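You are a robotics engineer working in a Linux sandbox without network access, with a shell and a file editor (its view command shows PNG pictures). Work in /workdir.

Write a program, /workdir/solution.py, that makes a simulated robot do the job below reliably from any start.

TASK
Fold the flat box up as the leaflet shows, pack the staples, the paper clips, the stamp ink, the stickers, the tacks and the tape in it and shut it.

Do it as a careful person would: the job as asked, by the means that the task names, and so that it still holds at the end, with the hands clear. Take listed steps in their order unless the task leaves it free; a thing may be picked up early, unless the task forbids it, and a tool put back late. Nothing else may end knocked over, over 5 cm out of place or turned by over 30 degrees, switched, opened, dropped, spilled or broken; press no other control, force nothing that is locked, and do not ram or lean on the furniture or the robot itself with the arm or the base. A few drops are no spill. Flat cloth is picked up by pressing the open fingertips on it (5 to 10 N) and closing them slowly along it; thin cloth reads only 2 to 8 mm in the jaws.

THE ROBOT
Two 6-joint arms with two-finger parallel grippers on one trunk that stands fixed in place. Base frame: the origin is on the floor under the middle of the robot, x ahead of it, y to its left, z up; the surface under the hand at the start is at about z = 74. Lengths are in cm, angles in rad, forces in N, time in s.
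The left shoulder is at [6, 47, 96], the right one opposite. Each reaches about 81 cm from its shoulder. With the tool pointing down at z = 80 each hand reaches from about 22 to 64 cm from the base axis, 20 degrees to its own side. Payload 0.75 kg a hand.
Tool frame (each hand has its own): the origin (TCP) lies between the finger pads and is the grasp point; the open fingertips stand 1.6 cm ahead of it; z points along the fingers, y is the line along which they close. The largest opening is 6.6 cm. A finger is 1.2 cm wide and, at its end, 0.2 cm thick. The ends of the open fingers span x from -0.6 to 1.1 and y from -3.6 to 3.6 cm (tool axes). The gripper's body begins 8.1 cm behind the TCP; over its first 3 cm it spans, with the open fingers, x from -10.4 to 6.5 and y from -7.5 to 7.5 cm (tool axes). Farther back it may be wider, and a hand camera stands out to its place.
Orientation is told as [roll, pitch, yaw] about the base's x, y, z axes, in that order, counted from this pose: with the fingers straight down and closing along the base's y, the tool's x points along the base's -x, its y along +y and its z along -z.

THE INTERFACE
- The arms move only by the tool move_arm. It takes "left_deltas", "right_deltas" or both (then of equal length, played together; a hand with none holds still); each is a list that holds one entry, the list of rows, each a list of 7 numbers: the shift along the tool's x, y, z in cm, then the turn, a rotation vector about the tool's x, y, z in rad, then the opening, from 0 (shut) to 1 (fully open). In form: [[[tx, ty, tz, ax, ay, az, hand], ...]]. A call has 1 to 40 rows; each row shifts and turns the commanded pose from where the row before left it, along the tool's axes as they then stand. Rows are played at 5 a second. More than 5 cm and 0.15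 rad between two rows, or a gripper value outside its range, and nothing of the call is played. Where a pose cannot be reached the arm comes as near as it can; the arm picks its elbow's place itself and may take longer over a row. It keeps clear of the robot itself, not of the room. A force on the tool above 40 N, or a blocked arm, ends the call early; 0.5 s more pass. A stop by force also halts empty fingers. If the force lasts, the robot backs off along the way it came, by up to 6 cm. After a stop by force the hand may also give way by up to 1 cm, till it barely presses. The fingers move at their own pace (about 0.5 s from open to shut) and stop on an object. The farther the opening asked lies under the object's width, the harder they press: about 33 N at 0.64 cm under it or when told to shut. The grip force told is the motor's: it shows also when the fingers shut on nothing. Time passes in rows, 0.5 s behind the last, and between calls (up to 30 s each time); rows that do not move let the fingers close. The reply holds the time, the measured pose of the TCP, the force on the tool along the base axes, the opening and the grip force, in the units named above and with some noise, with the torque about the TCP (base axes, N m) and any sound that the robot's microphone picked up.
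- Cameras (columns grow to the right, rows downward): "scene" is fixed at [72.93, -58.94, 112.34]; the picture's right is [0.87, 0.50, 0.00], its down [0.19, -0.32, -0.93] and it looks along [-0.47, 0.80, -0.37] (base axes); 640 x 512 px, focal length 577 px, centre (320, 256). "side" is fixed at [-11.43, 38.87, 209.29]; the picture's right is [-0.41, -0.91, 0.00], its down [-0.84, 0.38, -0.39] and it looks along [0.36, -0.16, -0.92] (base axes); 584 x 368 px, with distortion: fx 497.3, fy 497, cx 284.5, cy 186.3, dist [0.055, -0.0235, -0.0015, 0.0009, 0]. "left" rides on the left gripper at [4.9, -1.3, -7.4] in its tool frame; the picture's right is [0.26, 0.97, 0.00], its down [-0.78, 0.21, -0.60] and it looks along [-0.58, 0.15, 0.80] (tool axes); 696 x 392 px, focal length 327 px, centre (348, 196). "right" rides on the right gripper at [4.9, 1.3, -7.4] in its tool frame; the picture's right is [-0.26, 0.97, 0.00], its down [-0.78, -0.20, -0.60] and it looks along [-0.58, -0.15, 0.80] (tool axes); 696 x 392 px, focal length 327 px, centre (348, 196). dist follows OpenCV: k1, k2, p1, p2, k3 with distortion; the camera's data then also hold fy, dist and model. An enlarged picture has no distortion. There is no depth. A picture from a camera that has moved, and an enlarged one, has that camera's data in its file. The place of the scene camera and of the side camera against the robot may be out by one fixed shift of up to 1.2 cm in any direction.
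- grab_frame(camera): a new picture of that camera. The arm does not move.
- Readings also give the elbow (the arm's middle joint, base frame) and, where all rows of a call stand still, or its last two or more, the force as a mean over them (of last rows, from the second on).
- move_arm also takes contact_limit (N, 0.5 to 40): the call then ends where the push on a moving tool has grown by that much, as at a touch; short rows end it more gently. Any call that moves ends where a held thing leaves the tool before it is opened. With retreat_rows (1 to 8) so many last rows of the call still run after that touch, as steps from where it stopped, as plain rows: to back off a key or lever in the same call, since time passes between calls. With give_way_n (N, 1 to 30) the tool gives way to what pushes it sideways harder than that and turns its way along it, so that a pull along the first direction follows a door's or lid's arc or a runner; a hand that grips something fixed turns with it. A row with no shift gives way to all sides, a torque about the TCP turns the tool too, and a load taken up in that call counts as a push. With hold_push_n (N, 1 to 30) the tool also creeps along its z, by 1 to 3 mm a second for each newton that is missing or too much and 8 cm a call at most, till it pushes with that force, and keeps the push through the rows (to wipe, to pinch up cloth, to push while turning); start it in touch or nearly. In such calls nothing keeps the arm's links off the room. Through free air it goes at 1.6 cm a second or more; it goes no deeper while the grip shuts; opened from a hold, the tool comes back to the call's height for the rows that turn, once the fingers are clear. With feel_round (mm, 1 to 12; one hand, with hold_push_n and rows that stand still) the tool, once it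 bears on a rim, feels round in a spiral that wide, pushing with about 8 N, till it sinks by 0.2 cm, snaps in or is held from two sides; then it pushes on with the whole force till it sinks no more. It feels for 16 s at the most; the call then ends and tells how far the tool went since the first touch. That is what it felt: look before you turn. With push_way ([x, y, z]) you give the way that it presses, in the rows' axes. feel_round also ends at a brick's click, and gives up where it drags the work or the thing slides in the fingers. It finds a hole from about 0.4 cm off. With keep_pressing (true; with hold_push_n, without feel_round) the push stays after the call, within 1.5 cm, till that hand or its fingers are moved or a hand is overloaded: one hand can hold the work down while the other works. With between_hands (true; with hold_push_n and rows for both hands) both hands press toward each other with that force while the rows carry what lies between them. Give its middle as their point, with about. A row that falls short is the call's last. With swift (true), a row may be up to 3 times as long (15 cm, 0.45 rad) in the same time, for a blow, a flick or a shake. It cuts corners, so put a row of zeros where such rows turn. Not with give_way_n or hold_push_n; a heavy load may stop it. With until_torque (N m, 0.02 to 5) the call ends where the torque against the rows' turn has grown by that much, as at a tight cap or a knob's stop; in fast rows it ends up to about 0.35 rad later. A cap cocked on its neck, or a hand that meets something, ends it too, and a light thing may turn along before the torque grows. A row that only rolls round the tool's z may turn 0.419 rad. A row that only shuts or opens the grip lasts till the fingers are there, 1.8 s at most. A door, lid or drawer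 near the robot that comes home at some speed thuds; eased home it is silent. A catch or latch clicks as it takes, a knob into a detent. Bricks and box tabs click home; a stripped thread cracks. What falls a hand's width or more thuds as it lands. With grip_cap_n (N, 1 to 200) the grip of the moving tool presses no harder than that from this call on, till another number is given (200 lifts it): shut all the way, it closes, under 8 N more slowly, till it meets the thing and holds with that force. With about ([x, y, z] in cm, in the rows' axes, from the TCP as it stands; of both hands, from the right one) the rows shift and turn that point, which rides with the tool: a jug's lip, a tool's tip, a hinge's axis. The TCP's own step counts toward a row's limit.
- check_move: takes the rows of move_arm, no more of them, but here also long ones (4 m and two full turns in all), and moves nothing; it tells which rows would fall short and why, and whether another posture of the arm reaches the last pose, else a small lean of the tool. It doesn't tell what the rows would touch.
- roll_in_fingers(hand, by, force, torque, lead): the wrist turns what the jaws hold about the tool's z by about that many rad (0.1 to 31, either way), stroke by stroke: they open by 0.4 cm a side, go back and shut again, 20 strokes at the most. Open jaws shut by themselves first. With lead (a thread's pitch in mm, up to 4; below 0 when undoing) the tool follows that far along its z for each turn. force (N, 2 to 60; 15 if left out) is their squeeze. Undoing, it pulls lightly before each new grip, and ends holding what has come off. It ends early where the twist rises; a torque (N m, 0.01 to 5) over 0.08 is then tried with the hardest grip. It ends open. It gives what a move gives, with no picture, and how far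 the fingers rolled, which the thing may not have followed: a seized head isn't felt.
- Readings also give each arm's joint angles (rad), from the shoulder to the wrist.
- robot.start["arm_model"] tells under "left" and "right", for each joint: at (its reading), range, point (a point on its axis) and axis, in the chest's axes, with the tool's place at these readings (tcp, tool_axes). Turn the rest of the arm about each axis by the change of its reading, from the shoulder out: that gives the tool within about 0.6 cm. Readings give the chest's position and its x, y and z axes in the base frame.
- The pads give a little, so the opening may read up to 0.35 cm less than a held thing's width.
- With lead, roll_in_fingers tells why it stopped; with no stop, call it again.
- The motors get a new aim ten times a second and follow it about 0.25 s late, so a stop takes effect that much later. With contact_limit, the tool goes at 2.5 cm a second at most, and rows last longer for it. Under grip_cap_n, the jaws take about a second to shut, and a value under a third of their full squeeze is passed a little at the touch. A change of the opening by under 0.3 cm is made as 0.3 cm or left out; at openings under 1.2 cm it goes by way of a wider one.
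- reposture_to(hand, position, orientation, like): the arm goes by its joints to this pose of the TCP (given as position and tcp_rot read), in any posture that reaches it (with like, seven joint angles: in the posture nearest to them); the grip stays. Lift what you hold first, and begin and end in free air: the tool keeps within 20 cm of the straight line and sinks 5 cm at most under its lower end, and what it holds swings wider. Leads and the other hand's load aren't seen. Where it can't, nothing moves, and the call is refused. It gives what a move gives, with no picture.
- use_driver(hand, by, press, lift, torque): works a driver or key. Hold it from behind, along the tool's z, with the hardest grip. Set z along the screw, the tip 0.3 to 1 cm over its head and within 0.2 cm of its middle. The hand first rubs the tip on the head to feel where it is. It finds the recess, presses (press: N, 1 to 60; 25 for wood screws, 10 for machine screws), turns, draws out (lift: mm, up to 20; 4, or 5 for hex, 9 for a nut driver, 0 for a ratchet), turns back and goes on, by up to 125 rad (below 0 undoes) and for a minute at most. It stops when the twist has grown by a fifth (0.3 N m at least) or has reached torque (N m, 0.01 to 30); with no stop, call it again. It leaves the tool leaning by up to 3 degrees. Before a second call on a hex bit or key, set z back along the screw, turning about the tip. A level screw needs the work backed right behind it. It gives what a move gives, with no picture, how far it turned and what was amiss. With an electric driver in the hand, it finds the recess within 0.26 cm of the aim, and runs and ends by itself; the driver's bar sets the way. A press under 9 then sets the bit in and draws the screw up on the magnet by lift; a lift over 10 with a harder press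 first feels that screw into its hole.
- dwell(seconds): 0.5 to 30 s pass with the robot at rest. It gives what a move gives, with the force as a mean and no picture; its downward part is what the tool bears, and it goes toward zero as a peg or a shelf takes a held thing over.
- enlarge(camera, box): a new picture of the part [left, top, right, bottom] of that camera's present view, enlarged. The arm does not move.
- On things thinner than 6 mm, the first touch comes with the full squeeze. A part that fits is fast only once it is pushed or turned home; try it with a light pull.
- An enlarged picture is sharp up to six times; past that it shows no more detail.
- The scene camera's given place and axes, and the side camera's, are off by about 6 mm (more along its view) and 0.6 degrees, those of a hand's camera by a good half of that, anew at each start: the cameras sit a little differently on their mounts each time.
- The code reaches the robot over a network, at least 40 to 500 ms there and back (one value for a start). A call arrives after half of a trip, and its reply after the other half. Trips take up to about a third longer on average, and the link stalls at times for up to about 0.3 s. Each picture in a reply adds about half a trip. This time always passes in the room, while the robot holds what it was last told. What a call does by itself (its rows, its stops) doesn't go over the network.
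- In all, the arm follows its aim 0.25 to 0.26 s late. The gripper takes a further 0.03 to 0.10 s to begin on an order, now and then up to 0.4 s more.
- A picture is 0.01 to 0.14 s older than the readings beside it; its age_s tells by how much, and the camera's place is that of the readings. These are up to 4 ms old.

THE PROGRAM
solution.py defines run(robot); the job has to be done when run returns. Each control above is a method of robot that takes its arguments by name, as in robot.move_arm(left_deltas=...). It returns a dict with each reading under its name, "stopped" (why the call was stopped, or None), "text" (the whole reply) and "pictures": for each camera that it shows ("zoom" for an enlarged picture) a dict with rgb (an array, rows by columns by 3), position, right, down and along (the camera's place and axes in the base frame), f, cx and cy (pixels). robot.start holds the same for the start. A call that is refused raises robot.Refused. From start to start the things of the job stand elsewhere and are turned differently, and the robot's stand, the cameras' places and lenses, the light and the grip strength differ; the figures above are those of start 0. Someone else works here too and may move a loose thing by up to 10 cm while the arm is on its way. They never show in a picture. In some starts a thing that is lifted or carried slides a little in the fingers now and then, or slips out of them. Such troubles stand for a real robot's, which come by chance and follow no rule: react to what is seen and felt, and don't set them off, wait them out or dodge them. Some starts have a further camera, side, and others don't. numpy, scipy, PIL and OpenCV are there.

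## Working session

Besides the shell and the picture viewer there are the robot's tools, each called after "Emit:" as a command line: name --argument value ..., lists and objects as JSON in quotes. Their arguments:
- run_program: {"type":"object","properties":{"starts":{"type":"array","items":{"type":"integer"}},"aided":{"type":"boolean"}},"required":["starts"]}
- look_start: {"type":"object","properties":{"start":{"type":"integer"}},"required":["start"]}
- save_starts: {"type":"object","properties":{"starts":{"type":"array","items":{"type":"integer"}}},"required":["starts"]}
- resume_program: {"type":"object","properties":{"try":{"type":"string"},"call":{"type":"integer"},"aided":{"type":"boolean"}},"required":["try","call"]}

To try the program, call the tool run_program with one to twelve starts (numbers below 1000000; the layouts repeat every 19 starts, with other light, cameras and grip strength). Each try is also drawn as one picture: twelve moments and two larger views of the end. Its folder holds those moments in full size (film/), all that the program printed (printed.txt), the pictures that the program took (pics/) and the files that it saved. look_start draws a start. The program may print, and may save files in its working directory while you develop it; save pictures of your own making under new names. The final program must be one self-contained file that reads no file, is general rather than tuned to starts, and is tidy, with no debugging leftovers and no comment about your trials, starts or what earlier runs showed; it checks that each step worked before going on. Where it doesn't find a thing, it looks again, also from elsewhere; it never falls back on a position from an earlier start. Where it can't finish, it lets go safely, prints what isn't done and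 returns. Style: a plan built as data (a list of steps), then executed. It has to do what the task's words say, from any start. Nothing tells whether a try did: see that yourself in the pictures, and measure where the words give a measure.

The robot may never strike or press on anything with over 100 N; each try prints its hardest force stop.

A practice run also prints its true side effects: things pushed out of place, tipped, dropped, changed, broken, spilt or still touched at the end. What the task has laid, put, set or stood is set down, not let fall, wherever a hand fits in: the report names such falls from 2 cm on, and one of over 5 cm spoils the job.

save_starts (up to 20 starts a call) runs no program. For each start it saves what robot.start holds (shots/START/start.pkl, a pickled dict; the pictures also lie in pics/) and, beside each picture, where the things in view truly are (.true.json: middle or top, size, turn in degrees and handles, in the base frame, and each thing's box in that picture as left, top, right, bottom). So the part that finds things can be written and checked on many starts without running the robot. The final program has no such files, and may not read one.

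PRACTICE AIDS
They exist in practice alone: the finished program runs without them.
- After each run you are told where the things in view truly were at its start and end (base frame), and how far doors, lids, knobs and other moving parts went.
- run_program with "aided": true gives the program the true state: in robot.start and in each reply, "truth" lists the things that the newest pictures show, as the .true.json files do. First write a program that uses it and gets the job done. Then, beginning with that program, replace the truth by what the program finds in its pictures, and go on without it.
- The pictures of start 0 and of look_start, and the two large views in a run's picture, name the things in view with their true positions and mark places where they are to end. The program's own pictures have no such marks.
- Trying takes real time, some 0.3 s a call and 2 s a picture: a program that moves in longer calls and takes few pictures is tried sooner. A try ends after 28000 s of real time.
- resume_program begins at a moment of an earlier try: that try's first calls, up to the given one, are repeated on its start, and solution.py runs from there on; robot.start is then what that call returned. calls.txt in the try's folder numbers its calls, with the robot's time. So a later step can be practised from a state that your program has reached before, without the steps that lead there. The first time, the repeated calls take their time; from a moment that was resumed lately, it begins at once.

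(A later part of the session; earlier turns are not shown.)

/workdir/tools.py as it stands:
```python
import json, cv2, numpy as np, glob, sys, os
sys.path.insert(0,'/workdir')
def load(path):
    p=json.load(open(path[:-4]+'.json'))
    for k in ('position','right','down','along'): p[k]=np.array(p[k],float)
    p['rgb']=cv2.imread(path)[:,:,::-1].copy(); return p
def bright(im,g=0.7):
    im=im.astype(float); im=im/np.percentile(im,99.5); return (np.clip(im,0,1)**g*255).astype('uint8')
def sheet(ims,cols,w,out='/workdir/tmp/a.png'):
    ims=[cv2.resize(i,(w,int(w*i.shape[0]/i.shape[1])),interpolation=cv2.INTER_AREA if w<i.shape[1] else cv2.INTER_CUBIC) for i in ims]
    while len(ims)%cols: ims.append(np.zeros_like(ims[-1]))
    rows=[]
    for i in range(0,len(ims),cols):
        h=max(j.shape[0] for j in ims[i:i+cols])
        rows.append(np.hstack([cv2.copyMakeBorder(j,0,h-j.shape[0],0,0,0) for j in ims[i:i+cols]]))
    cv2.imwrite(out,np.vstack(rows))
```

```bash
cd /workdir; ls; wc -l src/*.py dev.py exp.py; cat build.sh last.sh exp.py; cat dev.py
```

```text
build.sh
dev.py
dev_old.py
exp.py
exp_fold.py
kit.py
last.sh
model.py
pics
runs
shots
solution.py
src
src_bak1
src_bak2
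start0
tmp
tools.py
vis0.py
  181 src/10_geometry.py
   41 src/15_room.py
  262 src/20_arm.py
   81 src/30_view.py
   99 src/40_blank.py
  129 src/45_matching.py
  132 src/50_looking.py
  232 src/60_folding.py
  168 src/70_goods.py
  110 src/75_placing.py
  438 src/80_steps.py
   65 src/90_run.py
  101 dev.py
    2 exp.py
 2041 total
#!/bin/bash
cd /workdir; cat src/*.py dev.py exp.py > solution.py; python3 -c "import solution"
#!/bin/bash
# usage: last.sh [cols] [width] -> prints log of the newest run and makes tmp/a.png of its pictures
d=$(ls -d /workdir/runs/* | tail -1); echo $d; cut -c1-400 $d/log.txt; tail -1 $d/printed.txt
python3 - $d $1 $2 $3 <<'P'
import sys; sys.path.insert(0,'/workdir')
from tools import *
fs=[f for f in sorted(glob.glob(sys.argv[1]+'/pics/*.png')) if '/000_' not in f][int(sys.argv[4]) if len(sys.argv)>4 else 0:]
if fs: sheet([bright(cv2.imread(f)) for f in fs],int(sys.argv[2]) if len(sys.argv)>2 else 3,int(sys.argv[3]) if len(sys.argv)>3 else 480)
P
def run(robot):
    dev_run(robot,until=lambda s:isinstance(s,TurnEar))
# ---- dev helpers
import pickle, time, copy, glob as _glob, traceback
np.set_printoptions(precision=2,suppress=True,linewidth=220)
def log(*a,**k):
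    with open('log.txt','a') as f: print(*a,file=f,**k)
TRUTH={}; LAST={}; KEEP={}
SHORT={'front wall':'FW','wall top':'WT','inner wall':'IW','back wall':'BW','lid':'LID','lid flap':'FLAP','left side':'LS','right side':'RS','left front ear':'LFE','right front ear':'RFE','left back ear':'LBE','right back ear':'RBE','left lid wing':'LW','right lid wing':'RW'}
def truth(r):
    T={t['name']:t for t in r.get('truth') or []}; TRUTH.update(T); return T
def true_state(r):
    T=truth(r); t=TRUTH.get('flat box')
    if not t: return None
    yaw=t['yaw']; ps=[(t2['pivot'],PANELS[n[9:]][1]) for n,t2 in T.items() if n[9:] in ('front wall','back wall','left side','right side')]
    if ps and abs(t['tilt'])<2 and 'flat box' in T:
        yaw+=np.clip(np.mean([(np.degrees(np.arctan2(*(np.array(P[:2])-t['centre'][:2])[::-1])-np.arctan2(p[1],p[0]))-yaw+180)%360-180 for P,p in ps]),-0.5,0.5)
    return np.array([*t['centre'][:2],74.]),yaw
def to_mine(p):
    K=KEEP['T']; return K[0]+K[1]@(np.r_[p[:2],74]-K[2])
def say(tag,arm,box=None):
    r=arm.rig.last; T=truth(r); p,R=arm.pose(); tip=p+R@[TIP_X,0,TIP_Z]
    if box is not None: tip=box.axes.T@(tip-box.origin)
    b=T.get('flat box')
    log(f"\n   {tag} {arm.side[0]} tip={np.round(tip,1)} F={np.round(arm.reading('contact_force')).astype(int)} o={arm.reading('opening'):.2f}",
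        b and f"db={np.round(box.axes.T@(to_mine(b['centre'])-box.origin),1)[:2]},{b['tilt']:.0f}",' '.join(f"{SHORT[n[9:]]}={t['now']:.0f}" for n,t in T.items() if 'now' in t and abs(t['now']-LAST.get(n,0))>2.9),end=' ')
    for n,t in T.items():
        if 'now' in t and abs(t['now']-LAST.get(n,0))>2.9: LAST[n]=t['now']
def tell(tag,arm,flap):
    E=[flap.finger(arm,w) for w in (1,-1)]; T=truth(arm.rig.last); t=T.get('flat box '+flap.name); b=T.get('flat box'); h=''
    if b: h=f" h={(to_mine(b['centre'])+flap.box.axes@flap.hinge0-flap.box.at(flap.hinge))@flap.box.axes@flap.out:.1f}"
    return f"| {tag} o={arm.reading('opening'):.1f} F={arm.reading('contact_force')[2]:.0f} a={t and round(t['now'])}{h}"+(' STOP' if arm.adrift else '')
def report(job,step):
    D=job.rig.robot; box=job.box; s=f"\n#{D.n} t={job.rig.last['t']:.0f} {step.name} /{step.tried}"
    ts=true_state(job.rig.last)
    if box:
        s+=f" box={box.origin[0]:.1f},{box.origin[1]:.1f},{box.yaw:.0f}"
        if ts:
            if 'T' not in KEEP: KEEP['T']=(box.origin.copy(),rot(Z,box.yaw-ts[1]),ts[0],box.yaw-ts[1]); s+=f' gauge {box.origin-ts[0]} {box.yaw-ts[1]:.1f}'
            e=box.origin-to_mine(ts[0]); s+=f" err={e[0]:.1f},{e[1]:.1f},{box.yaw-ts[1]-KEEP['T'][3]:.1f}"
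        own=[getattr(step,k,None) for k in ('flap','ear')]+(['front wall','inner wall'] if 'front wall' in step.name else ['back wall','lid'] if isinstance(step,(StandLid,ShutLid)) else [])
        now=truth(job.rig.last)
        for n,a in box.bend.items():
            t=now.get('flat box '+n)
            if n in own or (t and abs(t['now']-a)>9 and n not in ('wall top','inner wall')): s+=f" {SHORT[n]}={a:.0f}"+(f"({t['now']:.0f})" if t else '')
        if isinstance(step,Pack) and step.good in job.goods:
            g=job.goods[step.good]; t=now.get(step.good); s+=f" good={np.round(g.place,1)} {g.yaw%180:.0f} {g.size if tuple(g.size)!=GOODS[g.name][0] else ''}"
            if t: s+=f" e={np.round(g.place-to_mine(t['centre']),1)[:2]} {(g.yaw-t['yaw']+90)%180-90:.0f}"
        if isinstance(step,FindSurroundings) and job.room.tray:
            f,A=job.room.leaflet; s+=f" leaflet {np.round(f[:2],1)} yaw {np.degrees(np.arctan2(-A[0,1],A[1,1])):.1f} lean {np.degrees(np.arcsin(-A[2,0])):.0f}"
            for n in ('flat box leaflet','grey goods tray'):
                if n in TRUTH: s+=f" true {np.round(to_mine(TRUTH[n]['centre'])[:2]-(9.65*rot(Z,TRUTH[n]['yaw']+90)[:2,0] if 'leaf' in n else 0),1)} {TRUTH[n]['yaw']}"
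    log(s,end=' ')
class Dev:
    """Counts calls."""
    def __init__(s,robot,n=0): s.__dict__.update(r=robot,n=n,states={})
    def __getattr__(s,k):
        f=getattr(s.r,k)
        if k in ('start','Refused'): return f
        def g(**a):
            s.n+=1
            r=f(**a); truth(r)
            for l in r.get('text','').split('\n'):
                if any(w in l.lower() for w in ('heard','out of reach','stopped')): log(f'<<#{s.n} {l[:150]}>>',end=' ')
            return r
        return g
def snapshot(job,plan,index):
    rig=job.rig; D,last,lens=rig.robot,rig.last,[a.lens for a in (job.left,job.right)]
    if job.views: return
    rig.robot=rig.last=None
    for a in (job.left,job.right):
        for k in ('colour','light','warmth','card'): a.lens.__dict__.pop(k,None)
    D.states[D.n]=_dump((job,plan,index,KEEP,TRUTH)); rig.robot,rig.last=D,last
    pickle.dump(D.states,open('states.pkl','wb'))
import io
class _P(pickle.Pickler):
    def persistent_id(s,o): return o.__name__ if isinstance(o,type) and globals().get(o.__name__) is o and o.__module__==Job.__module__ else None
class _U(pickle.Unpickler):
    def persistent_load(s,n): return globals()[n]
def _dump(o): f=io.BytesIO(); _P(f).dump(o); return f.getvalue()
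def load_job(tr,n=None):
    S=pickle.load(open(_glob.glob(f'/workdir/runs/{tr}/states.pkl')[0],'rb')); n=min(S) if n is None else n
    return _U(io.BytesIO(S[n])).load()
def zoom(rig,P,half,cam='scene'):
    v=KEEP.get(cam) or View(rig.robot.grab_frame(camera=cam)['pictures'][cam]); u=v.project(np.array(P,float)); W,H=v.size
    w=half*v.focal/((np.array(P)-v.point)@v.axes[:,2]); h=w*H/W; u=np.clip(u,[w,h],[W-w,H-h])
    rig.robot.enlarge(camera=cam,box=[int(max(0,u[0]-w)),int(max(0,u[1]-h)),int(min(W,u[0]+w)),int(min(H,u[1]+h))])
def dev_run(robot,resume=None,until=None):
    if resume:
        job,old,first,K,T=load_job(*resume); KEEP.update(K); TRUTH.update(T); job.rig.robot,job.rig.last=Dev(robot,resume[1]),robot.start
        plan=make_plan()
        first=[i for i,p in enumerate(plan) if p.name==old[first].name][[i for i,p in enumerate(old) if p.name==old[first].name].index(first)]
    else: job,plan,first=Job(Dev(robot)),make_plan(),0; truth(robot.start)
    try:
        for index,step in list(enumerate(plan))[first:]:
            snapshot(job,plan,index); log(f'\n@{job.rig.robot.n}',end='')
            if until and until(step): return job
            trouble=carry_out(job,plan[index:])
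            if trouble: log('\nFAILED',step.name,trouble); break
        else: log('\nALL DONE')
        job.let_go()
    except Exception: log(traceback.format_exc())
    log('t',job.rig.last['t']); return job
```

```bash
cd /workdir; cat src/00* src/10_geometry.py src/15_room.py src/20_arm.py
```

```text
from itertools import product

import cv2
import numpy as np
from scipy.optimize import least_squares
from scipy.spatial import ConvexHull
from scipy.spatial.transform import Rotation

# ---------------------------------------------------------------- geometry

X, Y, Z = np.eye(3)
DOWN = np.diag([-1.0, 1.0, -1.0])


def cos(degrees):
    return np.cos(np.radians(degrees))


def sin(degrees):
    return np.sin(np.radians(degrees))


def unit(v):
    v = np.asarray(v, float)
    return v / np.linalg.norm(v)


def spin(vector):
    """Rotation matrix of a rotation vector."""
    x, y, z = vector
    angle = (x * x + y * y + z * z) ** 0.5
    if angle < 1e-9:
        return np.eye(3)
    k = np.array([[0, -z, y], [z, 0, -x], [-y, x, 0]]) / angle
    return np.eye(3) + np.sin(angle) * k + (1 - np.cos(angle)) * k @ k


def rot(axis, degrees):
    return spin(unit(axis) * np.radians(degrees))


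def turn_of(matrix):
    return Rotation.from_matrix(matrix).as_rotvec()


def frame(along, across):
    """Tool axes with the fingers pointing along one way and closing across another."""
    z = unit(along)
    y = unit(across - z * np.dot(across, z))
    return np.column_stack([np.cross(y, z), y, z])


def climb(score, start, steps, finest):
    """Walks uphill from a start, in ever smaller steps, down to a share of the first ones."""
    here, size = np.array(start, float), 1.0
    best = score(here)
    while size >= finest:
        before = best
        for step in np.diag(steps)[np.flatnonzero(steps)] * size:
            for there in (here + step, here - step):
                value = score(there)
                if value > best:
                    here, best = there, value
                    break
        size *= 1.0 if best > before else 0.5
    return here, best


# ---------------------------------------------------------------- the arms' kinematics

SHOULDER = {"left": np.array([6.0, 47.0, 96.0]), "right": np.array([6.0, -47.0, 96.0])}
HANDED = {"left": -1, "right": 1}
UPPER_ARM, FOREARM, HAND, CROOK = 30.594, 30.0, 19.97, 0.1974
LOWEST = np.array([-3.054, -1.815, 0.035, -3.054, -1.833, -3.054])
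HIGHEST = np.array([3.054, 1.222, 3.107, 3.054, 2.199, 3.054])
FLANGE = np.array([[0.0, 0.0, 1.0], [0.0, 1.0, 0.0], [-1.0, 0.0, 0.0]])
STIFFNESS = np.array([50.0, 300.0, 170.0, 40.0, 100.0, 10.0])
TIP_X, TIP_Z, SPAN = 0.38, 1.55, 6.6


def links(side, q):
    """Tool point, tool axes, elbow and wrist at the joint angles q."""
    s = HANDED[side]
    axes = spin(Z * s * q[0]) @ spin(Y * q[1])
    elbow = SHOULDER[side] + axes @ [6.0, 0.0, 30.0]
    axes = axes @ spin(Y * (q[2] - np.pi / 2))
    wrist = elbow + axes[:, 0] * FOREARM
    axes = axes @ spin(X * s * q[3]) @ spin(Y * q[4]) @ spin(X * s * q[5]) @ FLANGE
    return wrist + HAND * axes[:, 2], axes, elbow, wrist


def forward(side, q):
    return links(side, q)[:2]


def tip_jacobian(side, q, across):
    """How a finger's end, so far off the tool's middle, moves with each joint."""
    def end(angles):
        point, axes = forward(side, angles)
        return point + axes @ [TIP_X, across, TIP_Z]

    return np.column_stack([(end(q + step) - end(q)) / 1e-4 for step in np.eye(6) * 1e-4])


def postures(side, point, axes):
    """Both sets of joint angles that give a tool pose; none where it is too far."""
    s = HANDED[side]
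    w = point - HAND * axes[:, 2] - SHOULDER[side]
    far = np.linalg.norm(w)
    if not 5 < far < UPPER_ARM + FOREARM - 0.02:
        return []
    waist = np.arctan2(w[1], w[0])
    lift = np.arccos(w[2] / far) - np.arccos((UPPER_ARM ** 2 + far ** 2 - FOREARM ** 2) / (2 * UPPER_ARM * far))
    bend = np.pi - np.arccos((UPPER_ARM ** 2 + FOREARM ** 2 - far ** 2) / (2 * UPPER_ARM * FOREARM))
    m = (spin(Z * waist) @ spin(Y * (lift + bend - np.pi / 2))).T @ axes @ FLANGE.T
    pitch = np.arccos(np.clip(m[0, 0], -1, 1))
    return [np.array([s * waist, lift - CROOK, bend + CROOK, s * np.arctan2(k * m[1, 0], -k * m[2, 0]),
                      k * pitch, s * np.arctan2(k * m[0, 1], k * m[0, 2])]) for k in (1, -1)]


def nearest_posture(side, point, axes, like):
    found = postures(side, point, axes)
    return min(found, key=lambda q: np.abs(q - like).sum()) if found else None


def eased_posture(side, point, axes, like):
    """The posture next to the one before; where the wrist is nearly straight, the hand leans aside rather than whirl."""
    q = nearest_posture(side, point, axes, like)
    if q is None or abs(q[4]) > 0.2:
        return q

    def misfit(x):
        there, turned = forward(side, x)
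        return np.r_[there - point + (turned - axes)[:, 2] * TIP_Z, turn_of(axes.T @ turned) * [30, 1, 10]]

    x, free = like.copy(), np.eye(6)[[0, 1, 2, 4, 5]]
    for _ in range(3):
        now = misfit(x)
        slope = np.column_stack([(misfit(x + 1e-4 * way) - now) / 1e-4 for way in free])
        x -= np.linalg.lstsq(slope, now, rcond=1e-4)[0] @ free
    return x if np.linalg.norm(misfit(x)) < 0.04 else q


def within_limits(q, margin=0.0):
    return q is not None and bool(np.all(q > LOWEST + margin) and np.all(q < HIGHEST - margin))


def leeway(side, points, axes):
    """By about how many cm each of many tool poses lies within the arm's reach."""
    w = points - HAND * axes[..., 2] - SHOULDER[side]
    far = np.linalg.norm(w, axis=-1)
    span = np.clip(far, 5, UPPER_ARM + FOREARM - 0.02)
    lift = np.arccos(w[..., 2] / far) - np.arccos((UPPER_ARM ** 2 + span ** 2 - FOREARM ** 2) / (2 * UPPER_ARM * span))
    slope = lift + np.pi / 2 - np.arccos((UPPER_ARM ** 2 + FOREARM ** 2 - span ** 2) / (2 * UPPER_ARM * FOREARM))
    waist = np.arctan2(w[..., 1], w[..., 0])
    forearm = np.stack([np.cos(waist) * np.cos(slope), np.sin(waist) * np.cos(slope), -np.sin(slope)], -1)
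    pitch = np.arccos(np.clip((forearm * axes[..., 2]).sum(-1), -1, 1))
    return np.minimum.reduce([(UPPER_ARM + FOREARM - 1 - far) * 0.6, (HIGHEST[1] - 0.1 - lift + CROOK) * 12, (HIGHEST[4] - 0.1 - pitch) * 20])


def by_tip(point, axes, across=0.0):
    """Tool pose that puts the fingers' end, so far off the middle, at a point."""
    return np.asarray(point, float) - axes @ [TIP_X, across, TIP_Z], axes


def backed(pose, by):
    """A pose drawn back along the fingers."""
    return (pose[0] - by * pose[1][:, 2], *pose[1:])


BODY = np.array([(x, y, z) for z in (-8.1, -12.0)
                 for x, y in ((0, 7.5), (0, -7.5), (6, 0), (4, 4.5), (4, -4.5), (-5, 5), (-5, -5), (-10.4, 0))])


def hull(pose):
    """The outermost points of the hand in a pose (point, axes[, opening])."""
    half = (pose[2] if len(pose) > 2 else SPAN) / 2
    fingers = [(TIP_X, k * (half + out), z) for k in (1, -1) for out, z in ((0.2, TIP_Z), (1.4, -0.8), (2.6, -3.2))]
    return pose[0] + np.r_[fingers, BODY] @ pose[1].T


# ---------------------------------------------------------------- what stands round the box

TABLE = 74.0
BENCH_FRONT, BENCH_UNDERSIDE, BENCH_TOP = 17.5, 78.5, 91.0
LEAFLET_HALF, LEAFLET_HEIGHT = 22.0, 27.0
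TRAY_HALF, TRAY_RIM, TRAY_FLOOR, GOODS_TOP = np.array([9.5, 12.5]), 1.2, 0.4, 3.0


class Room:
    """The robot's own bench, the leaflet, the tray, and the part of the table that is known to be there."""

    leaflet = tray = table = None

    def clearance(self, points, tray=True):
        """How far each point is from the nearest of these things."""
        x, z = points[..., 0], points[..., 2]
        gap = np.maximum(x - BENCH_FRONT, np.maximum(z - BENCH_TOP, BENCH_UNDERSIDE - z))
        if self.leaflet:
            local = (points - self.leaflet[0]) @ self.leaflet[1]
            beside = np.maximum(np.abs(local[..., 1]) - LEAFLET_HALF, z - TABLE - LEAFLET_HEIGHT)
            gap = np.minimum(gap, np.maximum(-local[..., 0], beside))
        if self.tray and tray:
            beside = self.off_tray(points)
            gap = np.minimum(gap, np.minimum(np.maximum(beside, z - TABLE - TRAY_RIM), np.maximum(beside + 2, z - TABLE - GOODS_TOP)))
        return gap

    def off_tray(self, points):
        local = np.abs((points - self.tray[0]) @ self.tray[1][:, :2]) - TRAY_HALF
        return np.maximum(local[..., 0], local[..., 1])

    def support(self, points):
        """How far inside the known part of the table each point lies."""
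        return -(points[..., :2] @ self.table[:, :2].T + self.table[:, 2]).max(-1)

    def in_sight(self, eye, points):
        """Which points the bench does not hide."""
        edge = BENCH_FRONT - 1
        share = (edge - points[:, 0]) / np.maximum(eye[0] - points[:, 0], 0.1)
        return (points[:, 0] > edge) | (points[:, 2] + share * (eye[2] - points[:, 2]) < BENCH_UNDERSIDE)


# ---------------------------------------------------------------- moving an arm

PARKED = {"left": np.array([32.0, 40.0, 104.0]), "right": np.array([30.0, -36.0, 100.0])}
DETOURS = ((0.1, 0), (0.2, 0), (0.25, 0.15), (0.4, 0.2), (0.1, -0.2), (0.55, 0.4))


class Trouble(Exception):
    """A step did not work out."""


class Arm:
    """One arm, moved in true coordinates: joint offsets, sag and friction are made up for."""

    push = (np.zeros(3), 0.0)
    squeeze = 200
    white = None

    def __init__(self, rig, side):
        self.rig, self.side = rig, side
        self.offset = np.zeros(6)
        self.mount = np.zeros(6)
        self.trim = self.sure_trim = np.zeros(6)
        self.way = np.zeros(6)
        self.opening = SPAN
        self.adrift = True
        self.aim = self.read()
        self.goal = self.joints()
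        self.lens, (point, axes) = View(rig.last["pictures"][side]), self.aim
        self.bracket = axes.T @ (self.lens.point - point), axes.T @ self.lens.axes

    def reading(self, name):
        return self.rig.last[f"{self.side}_{name}"]

    def read(self):
        axes = Rotation.from_euler("xyz", self.reading("tcp_rot")).as_matrix() @ DOWN
        return np.array(self.reading("position"), float), axes

    def joints(self):
        return np.delete(np.array(self.reading("joint angles"), float), 2) + self.offset

    def pose(self):
        return forward(self.side, self.joints())

    def lag(self, q, way):
        """How far the joints stay behind their aim, under gravity and friction."""
        point, _, elbow, wrist = links(self.side, q)
        out = [np.hypot(*(p - SHOULDER[self.side])[:2]) for p in (elbow, wrist, point)]
        load = 0.105 * out[0] + 0.08 * out[1] + 0.035 * out[2]
        sag = np.array([0, 2.3 * load, 5, 0, 0, 0])
        friction = np.array([5, 5 + 1.05 * load, 8, 3, 2.5, 5])
        return (way * friction - sag) / 1000 - self.trim

    def strain(self, q):
        """How far beyond their place the joints must aim for a finger to push as it should."""
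        force, across = self.push
        if not np.any(force):
            return np.zeros(6)
        return force @ tip_jacobian(self.side, q, across) / 100 / STIFFNESS

    def rows(self, joint_path, openings):
        """The rows that take the arm through these true joint angles."""
        rows = []
        for q, opening in zip(joint_path, openings):
            self.way = np.clip(self.way + (q - self.goal) / 0.002, -1, 1)
            aim = q - self.offset + self.lag(q, self.way) + self.strain(q)
            point, axes = forward(self.side, np.clip(aim, LOWEST + 0.003, HIGHEST - 0.003))
            shift, turn = point - self.aim[0], turn_of(self.aim[1].T @ axes)
            parts = int(max(np.linalg.norm(shift) / 4.9, np.linalg.norm(turn) / 0.148)) + 1
            for part in range(parts):
                now = self.aim[1] @ spin(turn * part / parts)
                rows.append([*map(float, now.T @ shift / parts), *map(float, turn / parts), float(np.clip(opening / SPAN, 0, 1))])
            self.aim, self.goal, self.opening = (point, axes), q, opening
        return rows

    def track(self, poses, step, turn, start=None):
        """Joint angles and openings along straight lines through poses (point, axes[, opening])."""
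        q, opening = self.goal if start is None else start, self.opening
        point, axes = forward(self.side, q)
        path, openings = [], []
        for pose in poses:
            wide = pose[2] if len(pose) > 2 else opening
            shift, twist = pose[0] - point, turn_of(axes.T @ pose[1])
            parts = int(max(np.linalg.norm(shift) / step, np.linalg.norm(twist) / turn) - 1e-6) + 1
            share = 0.0
            while share < 1 - 1e-6:
                before = q
                for stride in min(1 / parts, 1 - share) * np.array([1, 0.5, 0.25, 0.1]):
                    q = eased_posture(self.side, point + (share + stride) * shift, axes @ spin((share + stride) * twist), before)
                    if q is None or abs(q[3] - before[3]) < 0.22:
                        break
                share += stride
                if not within_limits(q) or np.abs(q - before).max() > 1.2:
                    raise Trouble(f"the {self.side} hand cannot reach {np.round(pose[0])}")
                path.append(q)
                openings.append(opening + share * (wide - opening))
            point, axes, opening = pose[0], pose[1], wide
        return path, openings

    def play(self, path, openings, **options):
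        self.squeeze = options.pop("grip_cap_n", self.squeeze)
        return self.rig.play({self: self.rows(path, openings)}, grip_cap_n=self.squeeze, **options)

    def move(self, *poses, step=2.5, turn=0.11, **options):
        return self.play(*self.track(poses, step, turn), **options)

    def swing(self, q, opening=None, **options):
        """Goes to joint angles by the straight way in joint space."""
        opening = self.opening if opening is None else opening
        path, last = [], forward(self.side, self.goal)
        for share in np.linspace(0, 1, 121)[1:]:
            here = self.goal + share * (q - self.goal)
            point, axes = forward(self.side, here)
            if share == 1 or np.linalg.norm(point - last[0]) > 3.2 or np.linalg.norm(turn_of(last[1].T @ axes)) > 0.105:
                path.append(here)
                last = point, axes
        return self.play(path, [opening] * len(path), **options)

    def posture_for(self, poses):
        """The joint angles at the first pose from which all the others can be passed through, or None."""
        found = []
        for q in postures(self.side, *poses[0][:2]):
            try:
                path = self.track(poses, 4.0, 0.2, q)[0]
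            except Trouble:
                continue
            if all(within_limits(p, 0.09) for p in path):
                found.append(q)
        return max(found, key=lambda q: q[4]) if found else None

    def effort(self, poses):
        """How far the joints have to turn to begin a path; infinite if it cannot be followed."""
        q = self.posture_for(poses)
        return np.inf if q is None else np.abs(q - self.goal).max() + 10 * (q[4] < 0)

    def travel(self, q, floor, opening=None):
        """Swings to joint angles above a height, by a higher way where the straight one passes too near something."""
        def margin(route):
            hands = np.array([hull(forward(self.side, a + share * (b - a))) for a, b in zip([self.goal, *route], route)
                              for share in np.linspace(0.1, 0.9, 9)])
            return min(self.rig.room.clearance(hands).min() - 0.5, hands[..., 2].min() - floor + 3)

        self.rise(floor)
        middle, home = (self.goal + q) / 2, postures(self.side, PARKED[self.side], DOWN)[0]
        ways = [middle + change for change in np.array([(0, -lift, tuck, 0, 0, 0) for lift, tuck in DETOURS])]
        routes = [[q], *[[way, q] for way in (*ways, home) if within_limits(way, 0.05)]]
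        for stop in max(routes, key=lambda route: min(margin(route), 0)):
            if not self.swing(stop, opening, grip_cap_n=self.squeeze if opening is None else 200):
                raise Trouble(f"the {self.side} hand was stopped on its way")
        if self.adrift:
            self.rezero()

    def begin(self, poses, opening, floor):
        """Goes over at a safe height to above the first pose of a path."""
        above = [np.r_[poses[0][0][:2], max(floor, poses[0][0][2])], poses[0][1]]
        q = self.posture_for([above, *poses])
        if q is None:
            raise Trouble(f"the {self.side} hand cannot work at {np.round(poses[0][0])}")
        self.travel(q, floor, opening)

    def easiest(self, paths):
        """Of several paths that do the same, the one that the joints follow best."""
        return min(paths, key=self.effort)

    def park(self, floor=TABLE + 14):
        home = postures(self.side, PARKED[self.side], DOWN)[0]
        if np.abs(home - self.goal).max() > 0.1:
            self.travel(home, floor, SPAN)

    def rise(self, height):
        lack = height - forward(self.side, self.goal)[0][2]
        if lack > 0.5:
            self.shift(Z * lack)

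    def shift(self, by, **options):
        point, axes = forward(self.side, self.goal)
        return self.move((point + by, axes), **options)

    def grip(self, opening, **options):
        return self.play([self.goal], [opening], **options)

    def hold(self, seconds):
        return self.play([self.goal] * int(5 * seconds), [self.opening] * int(5 * seconds))

    def miss(self):
        return self.pose()[0] - forward(self.side, self.goal)[0]

    def settle(self, tolerance=0.12, tries=3):
        """In free air: corrects the aim until the hand is where it should be."""
        for _ in range(tries):
            wanted = self.goal - self.joints()
            if np.linalg.norm(self.miss()) < tolerance and np.abs(wanted).max() < 0.012:
                break
            self.trim = self.trim - np.clip(wanted, -0.03, 0.03)
            self.sure_trim = self.sure_trim if self.adrift else self.trim
            self.way = np.where(np.abs(wanted) > 0.003, np.sign(wanted), self.way)
            self.play([self.goal], [self.opening])

    def resync(self):
        """After a stop the aim is where the arm has got to."""
        self.goal, self.aim, self.way = self.joints(), self.read(), np.zeros(6)
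        self.adrift = True

    def rezero(self):
        """In free air: tells the controller outright where the aim is."""
        turned = Rotation.from_matrix(self.aim[1] @ DOWN).as_euler("xyz")
        self.rig.last = self.rig.robot.reposture_to(hand=self.side, position=self.aim[0].tolist(), orientation=turned.tolist(),
                                                    like=list(self.reading("joint angles")))
        self.adrift, self.trim = False, self.sure_trim

    def picture(self):
        """The hand camera's picture with the joint readings at which it was taken."""
        view = View(self.rig.robot.grab_frame(camera=self.side)["pictures"][self.side], self.white)
        self.white, view.arm, view.joints = view.white, self, self.joints() - self.offset
        view.point, view.axes = self.camera(view.joints)
        return view

    def camera(self, joints, offset=None, mount=None):
        offset = self.offset if offset is None else offset
        mount = self.mount if mount is None else mount
        point, axes = forward(self.side, joints + offset)
        place, turned = self.bracket
        return point + axes @ (place + mount[:3]), axes @ spin(mount[3:]) @ turned

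    def unhidden(self, q, points):
        """Which points neither the open fingers nor the bench hide from the hand's camera."""
        point, axes = forward(self.side, q)
        eye = self.bracket[0]
        rays, free = (points - point) @ axes - eye, self.rig.room.in_sight(point + axes @ eye, points)
        for x in (1.5, -1.0):
            crossing = eye + rays * (x - eye[0]) / np.minimum(rays[:, :1], -1e-3)
            free &= (crossing[:, 2] > 1.9) | (np.abs(crossing[:, 1]) < 3.0)
        return free


class Rig:
    """The robot, its newest readings and its two arms."""

    def __init__(self, robot):
        self.robot, self.last, self.room, self.clicks = robot, robot.start, Room(), 0
        self.left, self.right = Arm(self, "left"), Arm(self, "right")
        self.arms = {"left": self.left, "right": self.right}

    def play(self, rows, **options):
        """Plays rows of one or both arms; tells whether all of them were reached."""
        count = max(len(r) for r in rows.values())
        for arm, own in rows.items():
            own += [[0.0] * 6 + [own[-1][6]]] * (count - len(own))
        for first in range(0, count, 40):
            deltas = {f"{arm.side}_deltas": [own[first:first + 40]] for arm, own in rows.items()}
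            self.last = self.robot.move_arm(**deltas, **options)
            self.clicks += sum(line.count("click") for line in self.last["text"].splitlines() if line.startswith("heard"))
            if self.last["stopped"] or "out of reach" in self.last["text"]:
                for arm in rows:
                    arm.resync()
                return False
        return True

    def together(self, left, right):
        """Takes both hands in step through as many closely set poses."""
        return self.play({arm: arm.rows(*arm.track(poses, 4.0, 0.14)) for arm, poses in ((self.left, left), (self.right, right))})

cat: 'src/00*': No such file or directory
```

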